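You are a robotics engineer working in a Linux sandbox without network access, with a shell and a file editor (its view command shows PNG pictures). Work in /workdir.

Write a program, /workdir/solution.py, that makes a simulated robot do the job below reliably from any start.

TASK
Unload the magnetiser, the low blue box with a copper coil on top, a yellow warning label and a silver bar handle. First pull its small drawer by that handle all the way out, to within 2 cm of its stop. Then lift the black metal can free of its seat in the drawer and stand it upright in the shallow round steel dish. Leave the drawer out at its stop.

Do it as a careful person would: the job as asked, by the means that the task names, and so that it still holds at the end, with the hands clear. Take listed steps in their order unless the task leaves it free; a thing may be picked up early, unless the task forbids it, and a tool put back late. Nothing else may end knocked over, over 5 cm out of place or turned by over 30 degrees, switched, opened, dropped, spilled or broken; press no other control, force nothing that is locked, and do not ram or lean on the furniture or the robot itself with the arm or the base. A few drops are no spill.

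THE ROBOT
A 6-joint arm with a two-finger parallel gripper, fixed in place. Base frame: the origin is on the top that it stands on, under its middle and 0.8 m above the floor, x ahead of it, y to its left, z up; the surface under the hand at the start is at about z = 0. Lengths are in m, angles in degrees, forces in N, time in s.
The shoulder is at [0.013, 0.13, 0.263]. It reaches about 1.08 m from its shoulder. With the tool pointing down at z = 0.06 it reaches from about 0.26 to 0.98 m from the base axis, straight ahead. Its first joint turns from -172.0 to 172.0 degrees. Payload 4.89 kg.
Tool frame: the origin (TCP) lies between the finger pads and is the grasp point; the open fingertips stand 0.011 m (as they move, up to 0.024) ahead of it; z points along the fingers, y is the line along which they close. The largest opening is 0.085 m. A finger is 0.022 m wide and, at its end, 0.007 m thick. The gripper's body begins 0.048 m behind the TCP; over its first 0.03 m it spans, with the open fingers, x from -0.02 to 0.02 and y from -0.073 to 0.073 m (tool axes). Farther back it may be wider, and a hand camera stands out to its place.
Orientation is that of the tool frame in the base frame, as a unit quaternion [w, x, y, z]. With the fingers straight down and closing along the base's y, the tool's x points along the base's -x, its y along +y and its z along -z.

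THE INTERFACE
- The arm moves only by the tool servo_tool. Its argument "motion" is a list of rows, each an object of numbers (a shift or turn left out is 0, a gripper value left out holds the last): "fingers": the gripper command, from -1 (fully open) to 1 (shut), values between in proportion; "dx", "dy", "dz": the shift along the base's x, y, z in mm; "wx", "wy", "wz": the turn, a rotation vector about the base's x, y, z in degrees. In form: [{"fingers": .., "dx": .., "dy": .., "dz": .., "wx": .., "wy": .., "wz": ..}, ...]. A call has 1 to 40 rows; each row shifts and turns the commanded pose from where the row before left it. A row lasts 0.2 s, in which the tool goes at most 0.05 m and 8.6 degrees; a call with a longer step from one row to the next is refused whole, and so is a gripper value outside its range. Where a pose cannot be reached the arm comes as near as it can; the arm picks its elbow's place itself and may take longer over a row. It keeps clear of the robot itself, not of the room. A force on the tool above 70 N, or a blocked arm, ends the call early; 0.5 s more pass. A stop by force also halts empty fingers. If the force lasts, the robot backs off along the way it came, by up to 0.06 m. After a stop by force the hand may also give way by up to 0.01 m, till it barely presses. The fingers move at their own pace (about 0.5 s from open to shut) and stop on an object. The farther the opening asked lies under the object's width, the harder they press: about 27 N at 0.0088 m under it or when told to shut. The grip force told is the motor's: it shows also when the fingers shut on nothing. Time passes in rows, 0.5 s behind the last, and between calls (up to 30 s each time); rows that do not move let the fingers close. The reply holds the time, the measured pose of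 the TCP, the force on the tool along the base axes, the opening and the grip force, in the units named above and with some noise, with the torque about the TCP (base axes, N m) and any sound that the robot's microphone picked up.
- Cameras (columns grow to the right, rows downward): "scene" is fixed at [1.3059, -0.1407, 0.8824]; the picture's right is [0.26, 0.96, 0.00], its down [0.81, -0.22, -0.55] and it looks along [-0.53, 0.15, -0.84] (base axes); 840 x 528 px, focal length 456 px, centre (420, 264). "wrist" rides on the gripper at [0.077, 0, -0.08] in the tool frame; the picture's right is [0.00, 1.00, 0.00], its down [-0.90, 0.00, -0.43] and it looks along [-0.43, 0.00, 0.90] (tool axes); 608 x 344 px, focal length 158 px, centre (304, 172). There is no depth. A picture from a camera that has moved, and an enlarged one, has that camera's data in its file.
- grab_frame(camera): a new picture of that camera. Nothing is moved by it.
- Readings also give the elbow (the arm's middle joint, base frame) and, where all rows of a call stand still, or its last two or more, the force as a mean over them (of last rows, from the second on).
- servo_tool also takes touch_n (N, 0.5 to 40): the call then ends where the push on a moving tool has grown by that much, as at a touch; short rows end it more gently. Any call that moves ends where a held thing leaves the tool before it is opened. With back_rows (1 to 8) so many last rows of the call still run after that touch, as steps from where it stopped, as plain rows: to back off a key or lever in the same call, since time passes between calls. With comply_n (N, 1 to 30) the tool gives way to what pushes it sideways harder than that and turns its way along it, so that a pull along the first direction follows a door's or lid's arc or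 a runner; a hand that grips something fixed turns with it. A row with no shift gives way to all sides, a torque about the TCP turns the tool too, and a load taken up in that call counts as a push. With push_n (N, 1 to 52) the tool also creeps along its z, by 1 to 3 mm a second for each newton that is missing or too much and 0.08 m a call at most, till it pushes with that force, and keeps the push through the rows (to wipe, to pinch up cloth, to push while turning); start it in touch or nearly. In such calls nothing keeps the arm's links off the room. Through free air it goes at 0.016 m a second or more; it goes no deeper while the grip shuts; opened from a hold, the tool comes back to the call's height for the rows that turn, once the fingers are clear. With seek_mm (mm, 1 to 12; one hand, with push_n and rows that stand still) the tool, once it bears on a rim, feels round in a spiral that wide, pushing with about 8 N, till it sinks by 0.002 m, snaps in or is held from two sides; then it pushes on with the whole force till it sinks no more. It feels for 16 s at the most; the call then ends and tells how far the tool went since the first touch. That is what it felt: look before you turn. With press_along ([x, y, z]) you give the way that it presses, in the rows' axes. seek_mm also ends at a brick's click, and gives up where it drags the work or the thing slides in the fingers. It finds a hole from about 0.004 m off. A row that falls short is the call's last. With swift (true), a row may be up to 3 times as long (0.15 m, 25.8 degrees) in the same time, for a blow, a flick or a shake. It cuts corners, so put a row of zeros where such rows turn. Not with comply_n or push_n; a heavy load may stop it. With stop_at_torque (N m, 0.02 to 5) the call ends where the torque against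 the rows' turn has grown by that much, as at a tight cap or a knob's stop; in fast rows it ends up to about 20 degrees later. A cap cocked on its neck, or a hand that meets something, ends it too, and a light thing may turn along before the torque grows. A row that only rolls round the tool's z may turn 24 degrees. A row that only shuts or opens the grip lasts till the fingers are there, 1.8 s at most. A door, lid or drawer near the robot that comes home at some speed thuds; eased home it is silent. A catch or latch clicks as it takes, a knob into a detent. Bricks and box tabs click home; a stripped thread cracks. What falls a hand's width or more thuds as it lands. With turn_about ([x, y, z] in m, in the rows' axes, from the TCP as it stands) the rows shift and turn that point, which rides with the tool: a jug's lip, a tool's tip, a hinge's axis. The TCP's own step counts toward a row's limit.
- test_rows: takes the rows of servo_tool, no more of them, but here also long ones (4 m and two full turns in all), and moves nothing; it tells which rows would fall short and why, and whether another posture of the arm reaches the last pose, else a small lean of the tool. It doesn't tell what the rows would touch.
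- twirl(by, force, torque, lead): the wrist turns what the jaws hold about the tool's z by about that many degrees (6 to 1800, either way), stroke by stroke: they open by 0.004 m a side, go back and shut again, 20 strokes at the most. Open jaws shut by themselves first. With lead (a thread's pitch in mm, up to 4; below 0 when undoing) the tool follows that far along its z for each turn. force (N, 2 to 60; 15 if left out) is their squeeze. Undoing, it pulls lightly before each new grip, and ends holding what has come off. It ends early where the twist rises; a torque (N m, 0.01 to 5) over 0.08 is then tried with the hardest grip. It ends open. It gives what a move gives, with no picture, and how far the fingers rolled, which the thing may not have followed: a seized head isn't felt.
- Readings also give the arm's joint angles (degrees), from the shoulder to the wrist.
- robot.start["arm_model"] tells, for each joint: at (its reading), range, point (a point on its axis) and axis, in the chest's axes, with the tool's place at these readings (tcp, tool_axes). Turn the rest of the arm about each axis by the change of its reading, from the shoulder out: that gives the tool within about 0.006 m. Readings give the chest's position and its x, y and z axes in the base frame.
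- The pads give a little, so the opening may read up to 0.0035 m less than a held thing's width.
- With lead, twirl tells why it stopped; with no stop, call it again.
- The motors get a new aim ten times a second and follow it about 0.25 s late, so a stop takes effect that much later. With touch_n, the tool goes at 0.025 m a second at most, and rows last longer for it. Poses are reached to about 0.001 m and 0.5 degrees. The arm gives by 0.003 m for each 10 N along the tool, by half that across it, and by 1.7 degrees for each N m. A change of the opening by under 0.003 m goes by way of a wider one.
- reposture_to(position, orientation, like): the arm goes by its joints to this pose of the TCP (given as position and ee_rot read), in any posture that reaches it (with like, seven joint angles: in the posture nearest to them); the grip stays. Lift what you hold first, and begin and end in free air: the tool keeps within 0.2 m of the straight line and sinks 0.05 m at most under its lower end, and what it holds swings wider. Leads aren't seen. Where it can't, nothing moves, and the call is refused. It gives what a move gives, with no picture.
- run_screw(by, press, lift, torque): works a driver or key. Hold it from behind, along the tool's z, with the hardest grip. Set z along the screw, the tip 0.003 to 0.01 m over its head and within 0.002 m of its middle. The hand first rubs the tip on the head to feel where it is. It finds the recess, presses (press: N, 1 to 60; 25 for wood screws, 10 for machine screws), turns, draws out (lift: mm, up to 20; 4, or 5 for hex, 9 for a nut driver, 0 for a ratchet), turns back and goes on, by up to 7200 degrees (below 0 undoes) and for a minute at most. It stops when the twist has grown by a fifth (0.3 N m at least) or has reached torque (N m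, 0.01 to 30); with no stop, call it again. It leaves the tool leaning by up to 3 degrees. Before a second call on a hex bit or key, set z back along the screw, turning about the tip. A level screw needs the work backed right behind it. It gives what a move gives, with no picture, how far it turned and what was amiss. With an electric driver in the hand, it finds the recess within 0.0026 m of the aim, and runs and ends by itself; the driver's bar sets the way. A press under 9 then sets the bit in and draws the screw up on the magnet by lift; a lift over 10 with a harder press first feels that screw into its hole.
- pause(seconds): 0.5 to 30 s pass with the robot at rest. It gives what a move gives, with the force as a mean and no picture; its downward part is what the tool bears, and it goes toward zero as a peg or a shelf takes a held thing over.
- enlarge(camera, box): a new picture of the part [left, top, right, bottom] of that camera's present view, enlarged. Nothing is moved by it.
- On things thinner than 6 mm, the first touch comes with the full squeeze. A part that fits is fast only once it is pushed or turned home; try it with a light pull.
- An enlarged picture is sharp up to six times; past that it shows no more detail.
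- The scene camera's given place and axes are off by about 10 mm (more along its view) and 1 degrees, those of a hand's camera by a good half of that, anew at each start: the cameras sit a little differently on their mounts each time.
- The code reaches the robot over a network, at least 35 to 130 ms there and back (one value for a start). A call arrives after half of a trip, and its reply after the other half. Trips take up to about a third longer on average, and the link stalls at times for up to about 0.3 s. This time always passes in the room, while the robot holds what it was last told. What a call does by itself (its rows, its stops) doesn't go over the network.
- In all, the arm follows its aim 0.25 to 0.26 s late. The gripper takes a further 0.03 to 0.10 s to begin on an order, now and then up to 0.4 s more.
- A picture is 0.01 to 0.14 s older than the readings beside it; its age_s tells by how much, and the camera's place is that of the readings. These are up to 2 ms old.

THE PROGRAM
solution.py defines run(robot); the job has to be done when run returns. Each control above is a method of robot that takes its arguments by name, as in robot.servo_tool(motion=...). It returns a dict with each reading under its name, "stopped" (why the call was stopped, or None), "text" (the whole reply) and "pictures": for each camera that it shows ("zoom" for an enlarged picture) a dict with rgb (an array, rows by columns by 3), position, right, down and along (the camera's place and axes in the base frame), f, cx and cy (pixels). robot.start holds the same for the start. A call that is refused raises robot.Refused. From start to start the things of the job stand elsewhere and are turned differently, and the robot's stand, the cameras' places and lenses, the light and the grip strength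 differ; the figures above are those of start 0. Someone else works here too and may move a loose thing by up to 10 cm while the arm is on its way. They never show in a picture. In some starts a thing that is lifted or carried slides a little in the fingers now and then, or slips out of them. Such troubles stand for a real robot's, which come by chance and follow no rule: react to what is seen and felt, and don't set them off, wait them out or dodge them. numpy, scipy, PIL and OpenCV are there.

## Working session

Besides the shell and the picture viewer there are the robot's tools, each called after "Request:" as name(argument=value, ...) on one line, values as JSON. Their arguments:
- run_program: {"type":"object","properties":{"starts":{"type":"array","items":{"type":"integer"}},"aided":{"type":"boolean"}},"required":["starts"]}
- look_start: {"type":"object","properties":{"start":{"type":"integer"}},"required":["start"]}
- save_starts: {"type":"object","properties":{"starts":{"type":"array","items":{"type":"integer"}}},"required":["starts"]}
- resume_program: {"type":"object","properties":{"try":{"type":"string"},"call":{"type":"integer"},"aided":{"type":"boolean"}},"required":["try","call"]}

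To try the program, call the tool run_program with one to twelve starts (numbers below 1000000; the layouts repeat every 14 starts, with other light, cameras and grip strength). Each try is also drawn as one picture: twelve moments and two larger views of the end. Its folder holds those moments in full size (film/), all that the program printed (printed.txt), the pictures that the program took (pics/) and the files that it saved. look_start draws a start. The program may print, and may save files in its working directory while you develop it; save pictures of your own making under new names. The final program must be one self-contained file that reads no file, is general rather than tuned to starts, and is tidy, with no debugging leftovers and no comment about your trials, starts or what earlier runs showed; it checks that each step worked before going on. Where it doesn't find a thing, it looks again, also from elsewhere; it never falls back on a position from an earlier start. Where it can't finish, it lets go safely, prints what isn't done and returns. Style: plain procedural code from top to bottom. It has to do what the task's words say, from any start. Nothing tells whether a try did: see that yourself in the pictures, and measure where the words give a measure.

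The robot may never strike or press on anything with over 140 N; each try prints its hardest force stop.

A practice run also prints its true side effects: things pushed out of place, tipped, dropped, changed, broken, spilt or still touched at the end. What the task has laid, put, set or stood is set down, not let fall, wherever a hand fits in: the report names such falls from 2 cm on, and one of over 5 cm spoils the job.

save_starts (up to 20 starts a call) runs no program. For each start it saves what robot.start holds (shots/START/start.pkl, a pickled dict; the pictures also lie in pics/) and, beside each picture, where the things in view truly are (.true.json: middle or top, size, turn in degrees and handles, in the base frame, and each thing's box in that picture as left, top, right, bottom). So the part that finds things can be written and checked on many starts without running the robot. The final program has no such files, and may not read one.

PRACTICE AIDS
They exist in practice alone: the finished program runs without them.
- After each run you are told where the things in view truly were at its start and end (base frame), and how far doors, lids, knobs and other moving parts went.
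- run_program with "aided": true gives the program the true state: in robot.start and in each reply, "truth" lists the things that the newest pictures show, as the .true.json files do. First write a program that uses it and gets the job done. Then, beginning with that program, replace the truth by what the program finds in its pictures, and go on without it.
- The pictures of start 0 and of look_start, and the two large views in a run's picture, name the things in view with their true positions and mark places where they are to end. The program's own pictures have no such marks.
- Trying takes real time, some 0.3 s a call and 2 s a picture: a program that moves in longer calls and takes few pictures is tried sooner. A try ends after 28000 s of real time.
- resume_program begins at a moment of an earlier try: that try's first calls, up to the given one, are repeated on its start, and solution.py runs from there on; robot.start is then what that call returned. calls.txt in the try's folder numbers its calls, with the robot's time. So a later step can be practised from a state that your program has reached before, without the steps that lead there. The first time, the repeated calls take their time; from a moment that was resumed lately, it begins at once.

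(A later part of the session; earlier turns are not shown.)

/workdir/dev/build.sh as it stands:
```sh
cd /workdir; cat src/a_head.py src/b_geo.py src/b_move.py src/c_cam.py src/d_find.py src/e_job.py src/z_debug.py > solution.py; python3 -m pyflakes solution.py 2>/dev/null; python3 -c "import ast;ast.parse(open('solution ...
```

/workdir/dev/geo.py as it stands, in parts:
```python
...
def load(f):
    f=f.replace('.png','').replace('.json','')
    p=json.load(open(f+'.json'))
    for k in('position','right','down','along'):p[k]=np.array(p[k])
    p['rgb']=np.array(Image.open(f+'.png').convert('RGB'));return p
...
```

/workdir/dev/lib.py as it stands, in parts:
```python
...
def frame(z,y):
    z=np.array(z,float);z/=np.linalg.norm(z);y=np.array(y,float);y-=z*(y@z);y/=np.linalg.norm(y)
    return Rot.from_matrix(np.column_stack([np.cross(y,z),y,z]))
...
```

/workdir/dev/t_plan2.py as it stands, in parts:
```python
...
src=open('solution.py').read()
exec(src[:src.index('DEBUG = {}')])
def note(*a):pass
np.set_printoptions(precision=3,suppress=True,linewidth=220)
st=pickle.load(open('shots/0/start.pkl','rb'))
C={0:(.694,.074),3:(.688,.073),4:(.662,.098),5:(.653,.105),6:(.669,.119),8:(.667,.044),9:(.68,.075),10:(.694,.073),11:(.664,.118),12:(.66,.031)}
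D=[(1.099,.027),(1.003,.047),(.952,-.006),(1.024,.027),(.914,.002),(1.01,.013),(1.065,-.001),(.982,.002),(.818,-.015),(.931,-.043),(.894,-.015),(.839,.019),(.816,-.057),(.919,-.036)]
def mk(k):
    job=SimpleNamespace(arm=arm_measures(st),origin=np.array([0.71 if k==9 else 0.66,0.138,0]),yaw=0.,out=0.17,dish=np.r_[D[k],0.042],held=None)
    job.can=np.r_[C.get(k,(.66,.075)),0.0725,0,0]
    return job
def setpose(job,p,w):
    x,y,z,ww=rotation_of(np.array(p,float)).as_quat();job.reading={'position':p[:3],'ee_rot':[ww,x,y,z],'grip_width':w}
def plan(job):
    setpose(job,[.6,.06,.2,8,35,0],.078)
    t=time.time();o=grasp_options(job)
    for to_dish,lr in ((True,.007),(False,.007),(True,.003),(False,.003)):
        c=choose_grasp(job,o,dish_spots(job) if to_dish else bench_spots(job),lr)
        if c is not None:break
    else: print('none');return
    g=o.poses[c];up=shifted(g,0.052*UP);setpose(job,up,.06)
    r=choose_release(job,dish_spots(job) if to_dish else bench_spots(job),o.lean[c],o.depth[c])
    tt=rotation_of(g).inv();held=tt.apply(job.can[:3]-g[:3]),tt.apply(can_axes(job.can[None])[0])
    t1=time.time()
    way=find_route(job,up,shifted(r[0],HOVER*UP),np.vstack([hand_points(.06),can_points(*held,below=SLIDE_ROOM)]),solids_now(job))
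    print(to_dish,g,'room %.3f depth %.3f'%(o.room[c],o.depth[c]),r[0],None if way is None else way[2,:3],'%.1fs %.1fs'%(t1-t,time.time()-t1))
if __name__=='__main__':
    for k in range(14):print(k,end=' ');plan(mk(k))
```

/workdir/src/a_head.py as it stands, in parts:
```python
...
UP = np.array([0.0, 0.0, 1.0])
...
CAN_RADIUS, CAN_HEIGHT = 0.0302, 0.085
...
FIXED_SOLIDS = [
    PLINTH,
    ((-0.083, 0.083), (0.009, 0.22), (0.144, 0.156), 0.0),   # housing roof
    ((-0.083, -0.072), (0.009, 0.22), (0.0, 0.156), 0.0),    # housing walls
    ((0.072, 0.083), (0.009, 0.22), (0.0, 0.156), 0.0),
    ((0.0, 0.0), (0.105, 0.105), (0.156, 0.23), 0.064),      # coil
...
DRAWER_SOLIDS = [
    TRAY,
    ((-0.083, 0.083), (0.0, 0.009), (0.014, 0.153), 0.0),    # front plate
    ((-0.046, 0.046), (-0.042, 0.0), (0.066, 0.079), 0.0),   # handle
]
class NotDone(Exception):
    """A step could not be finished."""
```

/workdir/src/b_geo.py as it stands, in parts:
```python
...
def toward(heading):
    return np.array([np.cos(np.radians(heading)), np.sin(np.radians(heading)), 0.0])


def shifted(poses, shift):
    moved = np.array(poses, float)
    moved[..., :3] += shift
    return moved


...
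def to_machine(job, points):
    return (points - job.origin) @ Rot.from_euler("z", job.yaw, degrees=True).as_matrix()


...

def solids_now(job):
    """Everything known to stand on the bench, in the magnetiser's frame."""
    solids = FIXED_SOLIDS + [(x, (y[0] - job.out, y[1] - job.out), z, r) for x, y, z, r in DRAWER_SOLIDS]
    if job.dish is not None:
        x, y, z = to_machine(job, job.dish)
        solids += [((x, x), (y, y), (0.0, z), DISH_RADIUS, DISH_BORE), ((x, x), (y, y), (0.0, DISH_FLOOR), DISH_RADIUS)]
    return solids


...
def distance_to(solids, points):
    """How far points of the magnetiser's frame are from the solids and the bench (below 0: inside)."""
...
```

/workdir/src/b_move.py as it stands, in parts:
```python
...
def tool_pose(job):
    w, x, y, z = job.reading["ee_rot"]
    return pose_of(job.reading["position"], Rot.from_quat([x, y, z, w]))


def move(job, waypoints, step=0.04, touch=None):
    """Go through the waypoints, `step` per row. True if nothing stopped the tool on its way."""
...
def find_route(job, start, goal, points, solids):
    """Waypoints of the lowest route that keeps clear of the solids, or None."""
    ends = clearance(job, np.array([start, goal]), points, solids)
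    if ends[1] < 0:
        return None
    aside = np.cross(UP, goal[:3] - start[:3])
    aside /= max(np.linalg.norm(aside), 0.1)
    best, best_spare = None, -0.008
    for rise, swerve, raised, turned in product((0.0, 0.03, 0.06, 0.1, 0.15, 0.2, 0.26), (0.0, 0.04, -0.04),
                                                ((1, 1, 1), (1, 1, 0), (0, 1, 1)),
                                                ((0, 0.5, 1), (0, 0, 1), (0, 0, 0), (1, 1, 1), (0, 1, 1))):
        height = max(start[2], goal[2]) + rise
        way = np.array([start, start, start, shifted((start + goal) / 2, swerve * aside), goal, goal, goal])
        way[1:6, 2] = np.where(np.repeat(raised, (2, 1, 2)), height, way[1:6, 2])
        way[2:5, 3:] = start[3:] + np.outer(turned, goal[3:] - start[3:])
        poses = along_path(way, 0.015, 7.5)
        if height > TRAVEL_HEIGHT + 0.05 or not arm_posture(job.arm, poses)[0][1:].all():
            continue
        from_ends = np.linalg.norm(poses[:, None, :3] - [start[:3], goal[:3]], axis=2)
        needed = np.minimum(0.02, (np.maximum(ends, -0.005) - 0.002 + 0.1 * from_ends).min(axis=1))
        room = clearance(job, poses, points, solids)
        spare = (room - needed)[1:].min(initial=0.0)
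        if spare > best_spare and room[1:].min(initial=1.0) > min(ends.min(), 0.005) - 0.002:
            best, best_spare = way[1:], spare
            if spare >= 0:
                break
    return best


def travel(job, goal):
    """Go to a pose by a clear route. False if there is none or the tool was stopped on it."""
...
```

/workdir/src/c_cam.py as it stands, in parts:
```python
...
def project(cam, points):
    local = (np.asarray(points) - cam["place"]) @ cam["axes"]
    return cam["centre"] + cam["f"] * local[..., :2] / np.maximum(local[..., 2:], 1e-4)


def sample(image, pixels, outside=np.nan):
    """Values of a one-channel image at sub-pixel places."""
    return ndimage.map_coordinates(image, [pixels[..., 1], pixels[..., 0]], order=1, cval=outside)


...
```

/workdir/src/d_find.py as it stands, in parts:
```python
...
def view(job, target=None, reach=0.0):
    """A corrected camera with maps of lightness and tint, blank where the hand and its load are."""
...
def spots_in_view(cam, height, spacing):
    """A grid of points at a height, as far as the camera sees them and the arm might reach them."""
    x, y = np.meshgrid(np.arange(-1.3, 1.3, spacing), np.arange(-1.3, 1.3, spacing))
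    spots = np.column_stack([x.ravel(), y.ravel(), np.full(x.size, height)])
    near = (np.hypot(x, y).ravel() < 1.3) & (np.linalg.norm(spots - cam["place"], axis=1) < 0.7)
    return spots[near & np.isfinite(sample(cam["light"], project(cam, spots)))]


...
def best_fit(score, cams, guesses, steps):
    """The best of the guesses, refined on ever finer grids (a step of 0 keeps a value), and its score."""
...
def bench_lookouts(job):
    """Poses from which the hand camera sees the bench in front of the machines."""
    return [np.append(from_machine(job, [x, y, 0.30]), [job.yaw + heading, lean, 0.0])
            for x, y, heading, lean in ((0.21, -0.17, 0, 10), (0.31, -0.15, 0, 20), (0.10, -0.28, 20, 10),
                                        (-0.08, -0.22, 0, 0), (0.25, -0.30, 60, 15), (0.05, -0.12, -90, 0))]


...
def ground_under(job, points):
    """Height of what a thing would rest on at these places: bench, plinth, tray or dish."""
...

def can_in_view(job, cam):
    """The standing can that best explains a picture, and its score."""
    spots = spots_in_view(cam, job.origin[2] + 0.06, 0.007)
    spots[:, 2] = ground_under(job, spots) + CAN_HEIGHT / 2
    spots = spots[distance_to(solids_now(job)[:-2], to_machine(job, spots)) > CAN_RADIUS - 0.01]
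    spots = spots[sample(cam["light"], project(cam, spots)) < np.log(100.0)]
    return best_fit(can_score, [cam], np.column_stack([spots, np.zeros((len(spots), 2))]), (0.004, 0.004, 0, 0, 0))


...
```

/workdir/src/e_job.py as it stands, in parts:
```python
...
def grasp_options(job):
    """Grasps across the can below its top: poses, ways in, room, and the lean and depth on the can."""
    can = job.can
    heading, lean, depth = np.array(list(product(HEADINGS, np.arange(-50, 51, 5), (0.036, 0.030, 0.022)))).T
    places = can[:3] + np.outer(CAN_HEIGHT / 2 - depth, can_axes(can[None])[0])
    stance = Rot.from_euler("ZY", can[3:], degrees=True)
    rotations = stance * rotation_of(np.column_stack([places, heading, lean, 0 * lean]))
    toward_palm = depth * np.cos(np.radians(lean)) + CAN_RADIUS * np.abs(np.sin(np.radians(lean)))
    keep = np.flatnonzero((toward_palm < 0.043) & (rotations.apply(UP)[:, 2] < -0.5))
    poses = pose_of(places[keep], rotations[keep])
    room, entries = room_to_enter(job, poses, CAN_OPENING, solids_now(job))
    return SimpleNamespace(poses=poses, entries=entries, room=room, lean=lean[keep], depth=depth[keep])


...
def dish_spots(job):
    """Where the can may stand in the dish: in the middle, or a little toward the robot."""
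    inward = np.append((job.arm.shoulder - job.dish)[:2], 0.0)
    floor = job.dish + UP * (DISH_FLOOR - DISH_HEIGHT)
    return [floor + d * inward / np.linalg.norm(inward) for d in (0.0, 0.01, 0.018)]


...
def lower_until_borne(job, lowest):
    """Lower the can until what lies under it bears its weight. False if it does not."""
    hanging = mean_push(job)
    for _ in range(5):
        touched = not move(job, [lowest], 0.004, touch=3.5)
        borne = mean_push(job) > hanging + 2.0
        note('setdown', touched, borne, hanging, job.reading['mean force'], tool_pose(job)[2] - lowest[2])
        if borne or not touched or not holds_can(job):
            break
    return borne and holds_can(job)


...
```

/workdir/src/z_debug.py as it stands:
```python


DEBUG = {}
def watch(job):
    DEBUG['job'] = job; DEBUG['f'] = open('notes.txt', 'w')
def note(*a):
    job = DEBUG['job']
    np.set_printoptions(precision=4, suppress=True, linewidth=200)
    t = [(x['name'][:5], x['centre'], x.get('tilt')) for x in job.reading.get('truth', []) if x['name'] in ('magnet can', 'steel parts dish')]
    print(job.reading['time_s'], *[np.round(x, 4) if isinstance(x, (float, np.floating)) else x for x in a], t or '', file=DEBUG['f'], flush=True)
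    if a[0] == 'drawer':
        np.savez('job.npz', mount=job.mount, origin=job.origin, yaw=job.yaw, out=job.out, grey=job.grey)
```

```bash
cd /workdir; cat > dev/n.sh <<'E'
#!/bin/bash
# notes of runs, without the routine lines
for d in "$@"; do echo "== $d"; grep -v -E "^[0-9.]* (can1|route|drawer True)" $d/notes.txt | sed -E 's/ +/ /g; s/stopped in row ([0-9]+): (.{25}).*/row \1 \2/' | cut -c1-130; done
E
chmod +x dev/n.sh; dev/n.sh runs/010_start{27,28,32,40}
```

```text
== runs/010_start27
55.4 dish [ 0.9175 -0.036 0.0422] 0.9517 
61.3 can2 [0.6581 0.0742 0.0727 0. 0. ] 0.7287 2 
61.3 grasp True [ 0.6581 0.0742 0.0792 -45. -10. 0. ] 0.014 0.036 
71.8 recheck 0.6384 [0.654 0.079 0.0727 0. 0. ] 0.6261 
78.2 grip True 0.0635 
81.9 lifted True 0.0609 [-0.07, -0.1, -4.29] 
81.9 release True [ 0.9175 -0.036 0.0632 -45. -10. 0. ] 
87.0 unmoved [ 0.917 -0.0355 0.0422] 0.5938 0.6514 
94.3 setdown True False -4.31 [-0.2, 0.29, -2.49] 0.0189 
96.5 setdown True False -4.31 [-0.55, 0.44, -2.41] 0.0189 
98.6 setdown True False -4.31 [0.0, -0.07, -2.4] 0.019 
100.7 setdown True False -4.31 [-0.6, 0.29, -2.41] 0.019 
102.9 setdown True False -4.31 [-0.23, 0.43, -2.68] 0.019 
102.9 release True [ 0.9175 -0.036 0.0632 -45. -10. 0. ] 
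107.2 unmoved [ 0.917 -0.0355 0.0422] 0.5949 0.6515 
114.5 setdown True False -4.33 [0.17, 0.46, -2.76] 0.019 
116.6 setdown True False -4.33 [0.01, 0.13, -4.83] 0.019 
118.7 setdown True False -4.33 [0.01, 0.58, -3.11] 0.0186 
120.8 setdown True False -4.33 [-0.08, 0.25, -2.56] 0.0186 
123.0 setdown True False -4.33 [-0.29, -0.13, -2.74] 0.0187 
123.0 release True [ 0.9175 -0.036 0.0632 -45. -10. 0. ] 
127.2 unmoved [ 0.917 -0.0355 0.0422] 0.5907 0.6508 
134.5 setdown True False -4.52 [-0.03, 0.68, -2.79] 0.0187 
136.6 setdown True False -4.52 [0.29, 0.09, -2.72] 0.0184 
138.8 setdown True False -4.52 [-0.44, 0.21, -2.63] 0.0184 
140.9 setdown True True -4.52 [-0.31, -0.07, -2.51] 0.0187 
147.3 dish [ 0.9175 -0.036 0.0422] 0.9536 
152.1 can2 [ 0.915 -0.0364 0.0567 0. 0. ] 0.7587 2 
156.2 drawer 0.1695 0.17 
== runs/010_start28
57.1 dish [1.097 0.03 0.0411] 0.8209 
62.9 can2 [0.6947 0.0752 0.0716 0. 0. ] 0.8365 2 
62.9 grasp True [ 0.6947 0.0752 0.0921 22.5 30. -0. ] 0.0072 0.022 
70.2 recheck 0.8951 [0.695 0.0755 0.0716 0. 0. ] 0.8626 
76.6 grip True 0.0624 
79.8 lifted True 0.0624 [-0.04, -0.21, -4.22] 
79.8 release True [ 1.079 0.0295 0.0761 15. 30. 0. ] 
85.2 unmoved [1.099 0.028 0.0411] 0.7513 0.7881 
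92.7 setdown True False -4.6 [-0.21, -0.44, -2.88] 0.012 
94.9 setdown True False -4.6 [-0.2, 0.5, -3.01] 0.0119 
97.0 setdown True True -4.6 [-0.94, 0.22, -2.36] 0.0119 
103.5 dish [1.0975 0.03 0.0411] 0.9568 
109.6 can2 [1.0764 0.0299 0.0556 0. 0. ] 0.7925 2 
113.1 drawer 0.1705 0.1694 
== runs/010_start32
57.8 dish [0.914 0.0025 0.0423] 0.9848 
64.0 can2 [0.6632 0.0992 0.0728 0. 0. ] 0.7596 2 
64.0 grasp True [ 0.6632 0.0992 0.0793 90. 5. 0. ] 0.0126 0.036 
73.4 recheck 0.8725 [0.6625 0.098 0.0728 0. 0. ] 0.8334 
80.0 grip True 0.0645 
83.7 lifted True 0.0593 [-0.16, -0.15, -4.59] 
83.7 release True [ 0.914 0.0025 0.0633 90. 5. 0. ] 
88.8 unmoved [0.914 0.002 0.0423] 0.7672 0.7699 
96.3 setdown True False -4.17 [-0.16, -0.4, -2.65] 0.019 
98.5 setdown True False -4.17 [-0.09, -0.43, -2.52] 0.019 
100.7 setdown True False -4.17 [-0.2, -0.12, -2.41] 0.019 
103.0 setdown True False -4.17 [-0.03, -0.14, -2.62] 0.0191 
105.2 setdown True False -4.17 [-0.45, -0.29, -2.36] 0.0191 
105.2 release True [ 0.914 0.0025 0.0633 90. 5. 0. ] 
110.1 unmoved [0.9145 0.002 0.0423] 0.7668 0.7696 
117.6 setdown True False -4.61 [-0.19, -0.46, -2.69] 0.0191 
119.8 setdown True False -4.61 [-0.2, -0.33, -2.72] 0.0191 
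122.1 setdown True True -4.61 [-0.25, -0.19, -2.43] 0.0191 
130.4 dish [0.914 0.0025 0.0423] 0.9856 
135.1 can2 [0.912 0.0021 0.0568 0. 0. ] 0.7483 2 
139.3 drawer 0.1705 0.1697 
== runs/010_start40
54.9 dish [ 0.8155 -0.0555 0.0421] 0.8927 
60.6 can2 [0.6599 0.0339 0.0726 0. 0. ] 0.4989 2 
60.6 grasp True [ 0.6599 0.0339 0.0791 67.5 -15. 0. ] 0.0202 0.036 
70.4 recheck 0.9214 [0.6585 0.033 0.0726 0. 0. ] 0.8103 
76.9 grip True 0.0643 
80.2 lifted True 0.0631 [0.04, 0.54, -4.62] 
80.2 release True [ 0.8155 -0.0555 0.0631 45. -15. 0. ] 
87.5 unmoved [ 0.8145 -0.0575 0.0421] 0.5594 0.5881 
95.1 setdown True False -4.52 [0.41, 0.3, -2.99] 0.0157 
97.2 setdown True False -4.52 [-0.38, -0.14, -2.76] 0.0157 
99.3 setdown True False -4.52 [-0.11, -0.14, -2.65] 0.0157 
101.4 setdown True False -4.52 [0.37, 0.19, -2.57] 0.0158 
103.5 setdown True False -4.52 [-0.12, -0.26, -2.69] 0.0157 
103.5 release True [ 0.8155 -0.0555 0.0631 45. -15. 0. ] 
111.3 unmoved [ 0.8145 -0.0575 0.0421] 0.5575 0.5881 
118.7 setdown True False -4.72 [0.33, -0.15, -2.75] 0.0161 
120.8 setdown True False -4.72 [-0.5, -0.42, -2.87] 0.0162 
123.0 setdown True True -4.72 [-0.17, -0.8, -2.06] 0.0161 
130.4 dish [ 0.8155 -0.0555 0.0421] 0.9165 
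135.7 can2 [ 0.814 -0.0554 0.0566 0. 0. ] 0.735 2 
139.6 drawer 0.1702 0.17 
```

```bash
cd /workdir; python3 - <<'E'
def sub(f,a,b):
    s=open(f).read(); assert s.count(a)==1,(f,a,s.count(a)); open(f,'w').write(s.replace(a,b))
sub('src/e_job.py','(0.036, 0.030, 0.022)','(0.030, 0.022)')
sub('src/e_job.py','''    toward_palm = depth * np.cos(np.radians(lean)) + CAN_RADIUS * np.abs(np.sin(np.radians(lean)))
    keep = np.flatnonzero((toward_palm < 0.043) & (rotations.apply(UP)[:, 2] < -0.5))
''','''    keep = rotations.apply(UP)[:, 2] < -0.5
''')
sub('src/e_job.py','for d in (0.0, 0.01, 0.018)]','for d in (0.0, 0.007, 0.013)]')
sub('src/e_job.py','''        touched = not move(job, [lowest], 0.004, touch=3.5)
        borne''','''        touched = not move(job, [lowest], 0.004, touch=3.5)
        if touched:
            move(job, [shifted(tool_pose(job), -0.0012 * UP)])
        borne''')
open('src/z_debug.py','a').write('''

import os
DROP = None
''')
E
bash dev/build.sh; python3 dev/t_plan2.py; sed -n 1,40p runs/010_start29/calls.txt | tail -14; grep -h "" runs/010_start29/notes.txt | cut -c1-120 | tail -22
```

```text
0 True [  0.694   0.074   0.085 -15.    -50.      0.   ] room 0.007 depth 0.030 [   1.099    0.027    0.069 -150.     -50.       0.   ] [0.896 0.05  0.184] 3.8s 0.4s
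1 True [   0.66     0.075    0.085 -120.     -20.       0.   ] room 0.015 depth 0.030 [   1.003    0.047    0.069 -120.     -20.       0.   ] [0.831 0.061 0.184] 3.3s 0.4s
2 True [  0.66    0.075   0.085 -52.5    -5.      0.   ] room 0.015 depth 0.030 [  0.952  -0.006   0.069 -52.5    -5.      0.   ] [0.806 0.034 0.184] 4.1s 0.4s
3 True [   0.688    0.073    0.085 -127.5    -20.       0.   ] room 0.015 depth 0.030 [   1.024    0.027    0.069 -135.     -20.       0.   ] [0.856 0.05  0.184] 3.1s 0.3s
4 True [ 0.662  0.098  0.085 82.5   -0.     0.   ] room 0.014 depth 0.030 [ 0.914  0.002  0.069 82.5    0.     0.   ] [0.788 0.05  0.184] 4.3s 0.4s
5 True [   0.653    0.105    0.085 -105.     -30.       0.   ] room 0.019 depth 0.030 [   1.01     0.013    0.069 -112.5    -30.       0.   ] [0.832 0.059 0.184] 2.5s 0.5s
6 True [   0.669    0.119    0.085 -105.     -35.       0.   ] room 0.016 depth 0.030 [   1.065   -0.001    0.069 -142.5    -35.       0.   ] [0.867 0.059 0.184] 2.0s 0.5s
7 True [   0.66     0.075    0.085 -105.     -15.      -0.   ] room 0.019 depth 0.030 [   0.982    0.002    0.069 -105.     -15.       0.   ] [0.821 0.038 0.184] 3.5s 0.4s
8 True [  0.667   0.044   0.085  52.5   -25.      0.   ] room 0.014 depth 0.030 [  0.818  -0.015   0.069  52.5   -25.      0.   ] [0.757 0.052 0.184] 3.8s 0.4s
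9 True [  0.68    0.075   0.085 -52.5   -10.      0.   ] room 0.020 depth 0.030 [  0.931  -0.043   0.069 -52.5   -10.      0.   ] [0.823 0.052 0.184] 4.3s 0.5s
10 True [  0.694   0.073   0.085 -45.    -15.     -0.   ] room 0.016 depth 0.030 [  0.894  -0.015   0.069 -45.    -15.      0.   ] [0.794 0.029 0.184] 4.7s 0.3s
11 True [ 0.664  0.118  0.085 90.    10.     0.   ] room 0.015 depth 0.030 [ 0.839  0.019  0.069 90.    10.     0.   ] [0.752 0.068 0.154] 3.1s 0.0s
12 True [  0.66    0.031   0.085 -75.     -0.      0.   ] room 0.016 depth 0.030 [  0.816  -0.057   0.069 -75.      0.      0.   ] [ 0.738 -0.013  0.304] 3.9s 1.3s
13 True [  0.66    0.075   0.085 -52.5   -15.      0.   ] room 0.022 depth 0.030 [  0.919  -0.036   0.069 -52.5   -15.      0.   ] [0.79  0.019 0.184] 4.1s 0.4s
27 56.0 s enlarge
28 59.3 s servo_tool
29 59.4 s enlarge
30 61.9 s servo_tool
31 62.0 s enlarge
32 67.7 s servo_tool
33 74.1 s servo_tool
34 74.3 s enlarge
35 78.9 s servo_tool
36 80.2 s servo_tool
37 83.4 s servo_tool
38 88.5 s servo_tool
39 88.6 s enlarge
40 89.8 s pause
55.2 route [ 0.6193  0.0755  0.2504 -0.0056 20.      0.    ] [0.745 0.022 0.301] 
59.3 can1 [0.6585 0.077  0.0729 0.     0.    ] 0.6707 
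59.3 route [ 0.5694  0.0645  0.2004  7.9944 35.      0.    ] [0.595 0.07  0.25 ] 
61.9 can2 [0.6592 0.077  0.0729 0.     0.    ] 0.6999 2 
61.9 grasp True [   0.6592    0.077     0.0794 -120.      -15.        0.    ] 0.0218 0.036 
67.7 route [   0.6502    0.0613    0.1471 -120.      -15.        0.    ] [0.61  0.062 0.201] 
74.1 recheck 0.946 [0.6605 0.078  0.0729 0.     0.    ] 0.8545 
80.2 grip True 0.0649 
83.4 lifted True 0.062 [-0.18, 0.14, -4.64] 
83.4 release True [   1.0015    0.0475    0.0634 -120.      -15.        0.    ] 
83.4 route [   1.0015    0.0475    0.1484 -120.      -15.        0.    ] [0.831 0.063 0.178] 
88.5 unmoved [1.0035 0.049  0.0424] 0.3807 0.6009 
96.0 setdown True True -4.62 [0.01, -0.27, -2.58] 0.0164 
99.3 route [ 0.8693 -0.0314  0.3004 -0.0056 10.      0.    ] [0.931 0.    0.3  ] 
105.6 dish [1.001  0.0475 0.0424] 0.6433 
105.6 route [ 0.9615  0.0475  0.2504 -0.0056 20.      0.    ] [0.915 0.008 0.301] 
108.5 can1 [0.998  0.046  0.0569 0.     0.    ] 0.6533 
108.5 route [ 0.9089  0.0335  0.2004  7.9944 35.      0.    ] [0.935 0.04  0.251] 
111.1 can2 [0.998  0.0456 0.0569 0.     0.    ] 0.7317 2 
111.1 route [ 0.6593 -0.1291  0.2642 -0.0056  0.     35.    ] [ 0.784 -0.048  0.264] 
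115.3 drawer 0.1701 0.1697 
115.3 route [ 0.7093 -0.1114  0.3304 -0.0056  0.      0.    ] [ 0.685 -0.12   0.33 ] 
```

```bash
cd /workdir; python3 - <<'E'
def sub(f,a,b):
    s=open(f).read(); assert s.count(a)==1,(f,a,s.count(a)); open(f,'w').write(s.replace(a,b))
sub('src/b_move.py','''    aside = np.cross(UP, goal[:3] - start[:3])
    aside /= max(np.linalg.norm(aside), 0.1)
    best, best_spare = None, -0.008
    for rise, swerve, raised, turned in product((0.0, 0.03, 0.06, 0.1, 0.15, 0.2, 0.26), (0.0, 0.04, -0.04),
                                                ((1, 1, 1), (1, 1, 0), (0, 1, 1)),
                                                ((0, 0.5, 1), (0, 0, 1), (0, 0, 0), (1, 1, 1), (0, 1, 1))):
''','''    span, across = goal[:3] - start[:3], toward(job.yaw)
    aside = np.cross(UP, span) / max(np.linalg.norm(span), 0.1)
    swerves = (0 * aside, 0.04 * aside, -0.04 * aside, (span @ across) * across - span / 2)
    best, best_spare = None, -0.008
    for rise, swerve, raised, turned in product((0.0, 0.03, 0.06, 0.1, 0.15, 0.2, 0.26), swerves,
                                                ((1, 1, 1), (1, 1, 0), (0, 1, 1)),
                                                ((0, 0.5, 1), (0, 0, 1), (0, 0, 0), (1, 1, 1), (0, 1, 1))):
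''')
sub('src/b_move.py','swerve * aside), goal','swerve), goal')
s=open('src/d_find.py').read()
a=s.index('def can_in_view')
s=s[:a]+'''def resting_cans(job, places, heading, tilt):
    """Cans that stand (tilt 0) or lie (tilt 90) at the places."""
    height = ground_under(job, places) + (CAN_RADIUS if tilt else CAN_HEIGHT / 2)
    return np.column_stack([places[:, :2], height, np.tile([heading, tilt], (len(places), 1))])


def can_in_view(job, cam):
    """The standing or lying can that best explains one picture, and its score."""
    spots = spots_in_view(cam, job.origin[2] + 0.05, 0.007)
    darkest = ndimage.minimum_filter(np.nan_to_num(cam["light"], nan=9.0), 9)
    fits = []
    for tilt, headings, turn in ((0, [0], 0), (90, range(0, 180, 15), 5)):
        cans = resting_cans(job, spots, 0, tilt)
        free = distance_to(machine_solids(job), to_machine(job, cans[:, :3])) > CAN_RADIUS - 0.01
        cans = cans[free & (sample(darkest, project(cam, cans[:, :3])) < np.log(80.0))]
        guesses = np.vstack([cans + [0, 0, 0, heading, 0] for heading in headings])
        fits.append(best_fit(can_score, [cam], guesses, (0.004, 0.004, 0, turn, 0)))
    return max(fits, key=lambda fit: fit[1])


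def can_in_views(job, cams, guess):
    """The can on the first picture's line of sight to the guess that best explains all pictures."""
    sight = (guess[:3] - cams[0]["place"]) / np.linalg.norm(guess[:3] - cams[0]["place"])
    places = guess[:3] + np.outer(np.arange(-0.06, 0.061, 0.006), sight)
    around = guess[:3] + list(product(np.arange(-0.04, 0.041, 0.005), np.arange(-0.04, 0.041, 0.005), [0.0]))
    standing = best_fit(can_score, cams, resting_cans(job, around, 0, 0), (0.003, 0.003, 0, 0, 0))
    stances = [(heading, tilt) for tilt in (20, 35, 50, 65, 80, 90) for heading in range(0, 360, 15)]
    guesses = np.array([np.append(place, stance) for place in places for stance in stances])
    toppled = best_fit(can_score, cams, guesses, (0.004, 0.004, 0.004, 5, 5))
    note('views', standing, toppled, cams=cams)
    return toppled if toppled[1] > standing[1] + 0.06 and toppled[0][4] > 10 else standing


def can_lookouts(job, place):
    """Poses from which the hand camera sees a place aslant from above."""
    ground = np.append(place[:2], job.origin[2])
    return [np.append(ground + height * UP - back * toward(job.yaw + heading), [job.yaw + heading, lean, 0.0])
            for height, heading, lean, back in ((0.25, 0, 20, 0.04), (0.20, 8, 35, 0.09), (0.22, 60, 20, 0.04),
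                                                (0.27, 45, 15, 0.06), (0.27, -10, 20, 0.14))]


def locate_can(job, place):
    """Find the can, first near a place, then anywhere on the bench, and confirm it from other sides."""
    for number, pose in enumerate(can_lookouts(job, place)[:3] + bench_lookouts(job)):
        if not travel(job, pose):
            continue
        cams = [view(job, place, 0.12) if number == 0 else view(job)]
        can, score = can_in_view(job, cams[0])
        note('can1', can, score, cams=cams)
        if score < 0.3:
            continue
        for other in can_lookouts(job, can):
            if len(cams) < 3 and np.linalg.norm(other[:3] - pose[:3]) > 0.04 and travel(job, other):
                cams.append(view(job, can[:3], 0.09))
        can, score = can_in_views(job, cams, can)
        note('can2', can, score, len(cams))
        if len(cams) > 1 and score > 0.42:
            job.can = can
            return
    raise NotDone("the can was not found")


'''
open('src/d_find.py','w').write(s)
sub('src/b_geo.py','''def solids_now(job):
    """Everything known to stand on the bench, in the magnetiser's frame."""
    solids = FIXED_SOLIDS + [(x, (y[0] - job.out, y[1] - job.out), z, r) for x, y, z, r in DRAWER_SOLIDS]
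''','''def machine_solids(job):
    return FIXED_SOLIDS + [(x, (y[0] - job.out, y[1] - job.out), z, r) for x, y, z, r in DRAWER_SOLIDS]


def solids_now(job):
    """The magnetiser and the dish, in the magnetiser's frame."""
    solids = machine_solids(job)
''')
open('src/z_debug.py','w').write('''DEBUG = {}
def watch(job):
    import os, json
    DEBUG['job'] = job; DEBUG['f'] = open('notes.txt', 'w'); DEBUG['n'] = 0
    if os.path.exists('/workdir/dev/drop.json'):
        job.robot = Dropper(job, json.load(open('/workdir/dev/drop.json')))
class Dropper:
    def __init__(self, job, cfg):
        self.job, self.real, self.cfg, self.left = job, job.robot, cfg, 1
        self.rng = np.random.default_rng(int(abs(job.reading['position'][0] * 1e4 + job.reading['joint angles'][1] * 1e3)) + cfg['seed'])
    def __getattr__(self, k):
        return getattr(self.real, k)
    def servo_tool(self, motion, **kw):
        far = np.cumsum([np.hypot(r.get('dx', 0), r.get('dy', 0)) for r in motion])
        if self.left and self.job.held is not None and not kw and far[-1] > 60:
            self.left = 0
            k = int(np.searchsorted(far, far[-1] * self.rng.uniform(*self.cfg['range'])))
            rows = [dict(r) for r in motion[:k + 1]] + [{'fingers': -0.7}, {}]
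            self.real.servo_tool(motion=rows)
            r = self.real.servo_tool(motion=[{'fingers': 1.0}, {}])
            r['stopped'] = 'dev drop'
            return r
        return self.real.servo_tool(motion=motion, **kw)
def note(*a, cams=None):
    import pickle
    job = DEBUG['job']
    np.set_printoptions(precision=4, suppress=True, linewidth=200, legacy='1.25')
    t = [(x['centre'], x.get('tilt'), x.get('yaw', x.get('turn'))) for x in job.reading.get('truth', []) if x['name'] == 'magnet can']
    print(job.reading['time_s'], *[np.round(x, 4) if isinstance(x, (float, np.floating)) else x for x in a], t or '', file=DEBUG['f'], flush=True)
    if cams is not None:
        DEBUG['n'] += 1
        keep = {k: getattr(job, k) for k in ('mount', 'origin', 'yaw', 'out', 'grey', 'dish', 'reading')}
        keep['reading'] = {k: v for k, v in keep['reading'].items() if k != 'pictures'}
        pickle.dump((keep, a, [{k: (v.astype(np.float16) if k in ('light', 'green', 'warm') else v) for k, v in c.items()} for c in cams]), open('cams_%02d_%s.pkl' % (DEBUG['n'], a[0]), 'wb'))
''')
E
bash dev/build.sh; python3 dev/t_plan2.py | tail -3; echo '{"seed":1,"range":[0.15,1.0]}' > dev/drop.json; python3 -c "
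import json;print([x for x in json.load(open('runs/006_start1/log.json'))['truth'] if 'can' in x['name']])" 2>&1 | cut -c1-600; df -h /workdir | tail -1
```

```text
11 True [ 0.664  0.118  0.085 90.    10.     0.   ] room 0.015 depth 0.030 [ 0.839  0.019  0.069 90.    10.     0.   ] [0.752 0.068 0.154] 3.0s 0.0s
12 True [  0.66    0.031   0.085 -75.     -0.      0.   ] room 0.016 depth 0.030 [  0.816  -0.057   0.069 -75.      0.      0.   ] [0.816 0.031 0.184] 4.1s 0.7s
13 True [  0.66    0.075   0.085 -52.5   -15.      0.   ] room 0.022 depth 0.030 [  0.919  -0.036   0.069 -52.5   -15.      0.   ] [0.79  0.019 0.184] 4.7s 0.5s
Traceback (most recent call last):
  File "<string>", line 2, in <module>
    import json;print([x for x in json.load(open('runs/006_start1/log.json'))['truth'] if 'can' in x['name']])
                                  ~~~~~~~~~~~~~~~~~~~~~~~~~~~~~~~~~~~~~~~~~~~^^^^^^^^^
KeyError: 'truth'
/dev/vda        252G  1.8G   80G   3% /
```

Request:
run_program(starts=[1,2,4,7,10,13], aided=true)

```text
start 1: the program ran to its end; ended at 121 s after 55 calls; force stops 0; side effects: magnet can tipped; magnet can was dropped, not set down; magnet can was let fall 14 cm into its place; picture: runs/011_start1/film.png
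truly, at the start (base frame, m): magnetiser drawer middle [0.66, 0.21, 0.048], slid to 0.0 (shut 0.0, open 0.17); steel parts dish middle [1.003, 0.047, 0.021], turned -20.0 degrees; balancing machine start button middle [0.297, 0.182, 0.074], slid to -0.0 (shut 0.0, open 0.006); balancing machine power switch middle [0.223, 0.174, 0.074], turned to -0.0 degrees (shut 0.0, open 90.0)
truly, at the end (base frame, m): magnetiser drawer middle [0.66, 0.04, 0.048], slid to 0.1698 (shut 0.0, open 0.17); magnet can middle [0.851, 0.03, 0.03], turned 61.0 degrees; steel parts dish middle [1.003, 0.047, 0.021], turned -20.0 degrees; magnetiser power switch middle [0.856, 0.164, 0.152], turned to -0.0 degrees (shut 0.0, open 90.0); magnetiser voltage dial middle [0.93, 0.164, 0.152], turned to -0.0 degrees (shut 0.0, open 180.0); magnetiser pulse button middle [0.893, 0.172, 0.074], slid to -0.0 (shut 0.0, open 0.006); magnetiser charge button middle [1.004, 0.172, 0.152], slid to -0.0 (shut 0.0, open 0.006)
truly, parts that move: magnetiser drawer slides from 0 (shut) to 170 (open) mm: 0 at the start, 0 to 170 on the way, 169.8 at the end; balancing machine start button slides from 0 (shut) to 6 (open) mm: -0 at the start, -0 to -0 on the way, -0 at the end; balancing machine power switch turns from 0 (shut) to 90 (open) degrees: -0 at the start, -0 to -0 on the way, -0 at the end; magnetiser power switch turns from 0 (shut) to 90 (open) degrees: -0 at the start, -0 to -0 on the way, -0 at the end; magnetiser voltage dial turns from 0 (shut) to 180 (open) degrees: -0 at the start, -0 to -0 on the way, -0 at the end; magnetiser pulse button slides from 0 (shut) to 6 (open) mm: -0 at the start, -0 to -0 on the way, -0 at the end; magnetiser charge button slides from 0 (shut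) to 6 (open) mm: -0 at the start, -0 to -0 on the way, -0 at the end; magnetiser dump button slides from 0 (shut) to 6 (open) mm: -0 at the start, -0 to -0 on the way, -0 at the end
Not done: there is no room to grasp the can.

start 2: the program ran to its end; ended at 116 s after 55 calls; force stops 0; side effects: magnet can tipped; magnet can was dropped, not set down; magnet can was let fall 11 cm into its place; picture: runs/011_start2/film.png
truly, at the start (base frame, m): magnetiser drawer middle [0.66, 0.21, 0.048], slid to 0.0 (shut 0.0, open 0.17); steel parts dish middle [0.952, -0.006, 0.021], turned 168.0 degrees; balancing machine start button middle [0.297, 0.182, 0.074], slid to -0.0 (shut 0.0, open 0.006); balancing machine power switch middle [0.223, 0.174, 0.074], turned to -0.0 degrees (shut 0.0, open 90.0); armature middle [0.2, -0.03, 0.02], turned 7.0 degrees; balancing machine hood middle [-0.01, 0.2, 0.096], turned to -0.0 degrees (shut 0.0, open 100.0)
truly, at the end (base frame, m): magnetiser drawer middle [0.66, 0.04, 0.048], slid to 0.1698 (shut 0.0, open 0.17); magnet can middle [0.789, 0.032, 0.03], turned 75.0 degrees; steel parts dish middle [0.952, -0.006, 0.021], turned 167.0 degrees; magnetiser power switch middle [0.856, 0.164, 0.152], turned to -0.0 degrees (shut 0.0, open 90.0); magnetiser voltage dial middle [0.93, 0.164, 0.152], turned to -0.0 degrees (shut 0.0, open 180.0); magnetiser pulse button middle [0.893, 0.172, 0.074], slid to -0.0 (shut 0.0, open 0.006); magnetiser charge button middle [1.004, 0.172, 0.152], slid to -0.0 (shut 0.0, open 0.006)
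truly, parts that move: magnetiser drawer slides from 0 (shut) to 170 (open) mm: 0 at the start, 0 to 170 on the way, 169.8 at the end; balancing machine start button slides from 0 (shut) to 6 (open) mm: -0 at the start, -0 to -0 on the way, -0 at the end; balancing machine power switch turns from 0 (shut) to 90 (open) degrees: -0 at the start, -0 to -0 on the way, -0 at the end; balancing machine hood turns from 0 (shut) to 100 (open) degrees: -0 at the start, -0 to -0 on the way, -0 at the end; magnetiser power switch turns from 0 (shut) to 90 (open) degrees: -0 at the start, -0 to -0 on the way, -0 at the end; magnetiser voltage dial turns from 0 (shut) to 180 (open) degrees: -0 at the start, -0 to -0 on the way, -0 at the end; magnetiser pulse button slides from 0 (shut) to 6 (open) mm: -0 at the start, -0 to -0 on the way, -0 at the end; magnetiser charge button slides from 0 (shut) to 6 (open) mm: -0 at the start, -0 to -0 on the way, -0 at the end
Not done: there is no room to grasp the can.

start 4: the program ran to its end; ended at 117 s after 55 calls; force stops 0; side effects: magnet can tipped; magnet can was dropped, not set down; magnet can was let fall 14 cm into its place; picture: runs/011_start4/film.png
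truly, at the start (base frame, m): magnetiser drawer middle [0.66, 0.21, 0.048], slid to 0.0 (shut 0.0, open 0.17); steel parts dish middle [0.914, 0.002, 0.021], turned 47.0 degrees; balancing machine start button middle [0.297, 0.183, 0.074], slid to -0.0 (shut 0.0, open 0.006); balancing machine power switch middle [0.223, 0.175, 0.074], turned to -0.0 degrees (shut 0.0, open 90.0); armature middle [0.2, -0.03, 0.02], turned 7.0 degrees; magnetiser power switch middle [0.856, 0.165, 0.152], turned to -0.0 degrees (shut 0.0, open 90.0)
truly, at the end (base frame, m): magnetiser drawer middle [0.66, 0.04, 0.048], slid to 0.1696 (shut 0.0, open 0.17); magnet can middle [0.815, 0.09, 0.03], turned 90.0 degrees; steel parts dish middle [0.93, -0.004, 0.021], turned 47.0 degrees; magnetiser power switch middle [0.856, 0.165, 0.152], turned to -0.0 degrees (shut 0.0, open 90.0); magnetiser voltage dial middle [0.93, 0.165, 0.152], turned to -0.0 degrees (shut 0.0, open 180.0); magnetiser pulse button middle [0.893, 0.173, 0.074], slid to -0.0 (shut 0.0, open 0.006); magnetiser charge button middle [1.004, 0.173, 0.152], slid to -0.0 (shut 0.0, open 0.006)
truly, parts that move: magnetiser drawer slides from 0 (shut) to 170 (open) mm: 0 at the start, 0 to 170 on the way, 169.6 at the end; balancing machine start button slides from 0 (shut) to 6 (open) mm: -0 at the start, -0 to -0 on the way, -0 at the end; balancing machine power switch turns from 0 (shut) to 90 (open) degrees: -0 at the start, -0 to -0 on the way, -0 at the end; magnetiser power switch turns from 0 (shut) to 90 (open) degrees: -0 at the start, -0 to -0 on the way, -0 at the end; magnetiser voltage dial turns from 0 (shut) to 180 (open) degrees: -0 at the start, -0 to -0 on the way, -0 at the end; magnetiser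 pulse button slides from 0 (shut) to 6 (open) mm: -0 at the start, -0 to -0 on the way, -0 at the end; magnetiser charge button slides from 0 (shut) to 6 (open) mm: -0 at the start, -0 to -0 on the way, -0 at the end; magnetiser dump button slides from 0 (shut) to 6 (open) mm: -0 at the start, -0 to -0 on the way, -0 at the end
Not done: there is no room to grasp the can.

start 7: the program ran to its end; ended at 118 s after 55 calls; force stops 0; side effects: magnet can tipped; magnet can was dropped, not set down; magnet can was let fall 10 cm into its place; picture: runs/011_start7/film.png
truly, at the start (base frame, m): magnetiser drawer middle [0.66, 0.21, 0.048], slid to 0.0 (shut 0.0, open 0.17); steel parts dish middle [0.982, 0.002, 0.021], turned -148.0 degrees; armature middle [0.2, -0.03, 0.02], turned 7.0 degrees
truly, at the end (base frame, m): magnetiser drawer middle [0.66, 0.04, 0.048], slid to 0.17 (shut 0.0, open 0.17); magnet can middle [0.811, 0.052, 0.03], turned 86.0 degrees; steel parts dish middle [0.982, 0.002, 0.021], turned -148.0 degrees; magnetiser power switch middle [0.856, 0.165, 0.152], turned to -0.0 degrees (shut 0.0, open 90.0); magnetiser voltage dial middle [0.93, 0.165, 0.152], turned to -0.0 degrees (shut 0.0, open 180.0); magnetiser pulse button middle [0.893, 0.173, 0.074], slid to -0.0 (shut 0.0, open 0.006)
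truly, parts that move: magnetiser drawer slides from 0 (shut) to 170 (open) mm: 0 at the start, 0 to 170 on the way, 170 at the end; magnetiser power switch turns from 0 (shut) to 90 (open) degrees: -0 at the start, -0 to -0 on the way, -0 at the end; magnetiser voltage dial turns from 0 (shut) to 180 (open) degrees: -0 at the start, -0 to -0 on the way, -0 at the end; magnetiser charge button slides from 0 (shut) to 6 (open) mm: -0 at the start, -0 to -0 on the way, -0 at the end; magnetiser pulse button slides from 0 (shut) to 6 (open) mm: -0 at the start, -0 to -0 on the way, -0 at the end; magnetiser dump button slides from 0 (shut) to 6 (open) mm: -0 at the start, -0 to -0 on the way, -0 at the end
Not done: there is no room to grasp the can.

start 10: the program ran to its end; ended at 134 s after 61 calls; force stops 0; side effects: magnet can tipped; magnet can was dropped, not set down; magnet can was let fall 12 cm into its place; picture: runs/011_start10/film.png
truly, at the start (base frame, m): magnetiser drawer middle [0.66, 0.21, 0.048], slid to 0.0 (shut 0.0, open 0.17); steel parts dish middle [0.894, -0.015, 0.021], turned 7.0 degrees; balancing machine start button middle [0.297, 0.183, 0.074], slid to -0.0 (shut 0.0, open 0.006); balancing machine power switch middle [0.223, 0.175, 0.074], turned to -0.0 degrees (shut 0.0, open 90.0); armature middle [0.2, -0.03, 0.02], turned 7.0 degrees; magnetiser power switch middle [0.856, 0.165, 0.152], turned to -0.0 degrees (shut 0.0, open 90.0); magnetiser pulse button middle [0.893, 0.173, 0.074], slid to -0.0 (shut 0.0, open 0.006)
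truly, at the end (base frame, m): magnetiser drawer middle [0.66, 0.04, 0.048], slid to 0.1699 (shut 0.0, open 0.17); magnet can middle [0.907, -0.012, 0.044], turned -123.0 degrees; steel parts dish middle [0.895, -0.011, 0.021], turned 11.0 degrees; magnetiser power switch middle [0.856, 0.165, 0.152], turned to -0.0 degrees (shut 0.0, open 90.0); magnetiser voltage dial middle [0.93, 0.165, 0.152], turned to -0.0 degrees (shut 0.0, open 180.0); magnetiser pulse button middle [0.893, 0.173, 0.074], slid to -0.0 (shut 0.0, open 0.006); magnetiser charge button middle [1.004, 0.173, 0.152], slid to -0.0 (shut 0.0, open 0.006)
truly, parts that move: magnetiser drawer slides from 0 (shut) to 170 (open) mm: 0 at the start, 0 to 170 on the way, 169.9 at the end; balancing machine start button slides from 0 (shut) to 6 (open) mm: -0 at the start, -0 to -0 on the way, -0 at the end; balancing machine power switch turns from 0 (shut) to 90 (open) degrees: -0 at the start, -0 to -0 on the way, -0 at the end; magnetiser power switch turns from 0 (shut) to 90 (open) degrees: -0 at the start, -0 to -0 on the way, -0 at the end; magnetiser pulse button slides from 0 (shut) to 6 (open) mm: -0 at the start, -0 to -0 on the way, -0 at the end; magnetiser voltage dial turns from 0 (shut) to 180 (open) degrees: -0 at the start, -0 to -0 on the way, -0 at the end; magnetiser charge button slides from 0 (shut) to 6 (open) mm: -0 at the start, -0 to -0 on the way, -0 at the end; magnetiser dump button slides from 0 (shut) to 6 (open) mm: -0 at the start, -0 to -0 on the way, -0 at the end
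Not done: there is no room to grasp the can.

start 13: the program ran to its end; ended at 153 s after 74 calls; force stops 0; side effects: magnet can tipped; magnet can was dropped, not set down; magnet can was let fall 5 cm into its place; picture: runs/011_start13/film.png
truly, at the start (base frame, m): magnetiser drawer middle [0.66, 0.21, 0.048], slid to 0.0 (shut 0.0, open 0.17); steel parts dish middle [0.919, -0.036, 0.021], turned -51.0 degrees; balancing machine start button middle [0.297, 0.182, 0.074], slid to -0.0 (shut 0.0, open 0.006); balancing machine power switch middle [0.223, 0.174, 0.074], turned to -0.0 degrees (shut 0.0, open 90.0); armature middle [0.2, -0.03, 0.02], turned 7.0 degrees; magnetiser power switch middle [0.856, 0.164, 0.152], turned to -0.0 degrees (shut 0.0, open 90.0)
truly, at the end (base frame, m): magnetiser drawer middle [0.66, 0.04, 0.048], slid to 0.1699 (shut 0.0, open 0.17); magnet can middle [0.78, 0.094, 0.03], turned -91.0 degrees; steel parts dish middle [0.919, -0.036, 0.021], turned -51.0 degrees; magnetiser power switch middle [0.856, 0.164, 0.152], turned to -0.0 degrees (shut 0.0, open 90.0); magnetiser voltage dial middle [0.93, 0.164, 0.152], turned to -0.0 degrees (shut 0.0, open 180.0); magnetiser pulse button middle [0.893, 0.172, 0.074], slid to -0.0 (shut 0.0, open 0.006); magnetiser charge button middle [1.004, 0.172, 0.152], slid to -0.0 (shut 0.0, open 0.006)
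truly, parts that move: magnetiser drawer slides from 0 (shut) to 170 (open) mm: 0 at the start, 0 to 170 on the way, 169.9 at the end; balancing machine start button slides from 0 (shut) to 6 (open) mm: -0 at the start, -0 to -0 on the way, -0 at the end; balancing machine power switch turns from 0 (shut) to 90 (open) degrees: -0 at the start, -0 to -0 on the way, -0 at the end; magnetiser power switch turns from 0 (shut) to 90 (open) degrees: -0 at the start, -0 to -0 on the way, -0 at the end; magnetiser voltage dial turns from 0 (shut) to 180 (open) degrees: -0 at the start, -0 to -0 on the way, -0 at the end; magnetiser pulse button slides from 0 (shut) to 6 (open) mm: -0 at the start, -0 to -0 on the way, -0 at the end; magnetiser charge button slides from 0 (shut) to 6 (open) mm: -0 at the start, -0 to -0 on the way, -0 at the end; magnetiser dump button slides from 0 (shut) to 6 (open) mm: -0 at the start, -0 to -0 on the way, -0 at the end
Not done: there is no room to grasp the can.
```

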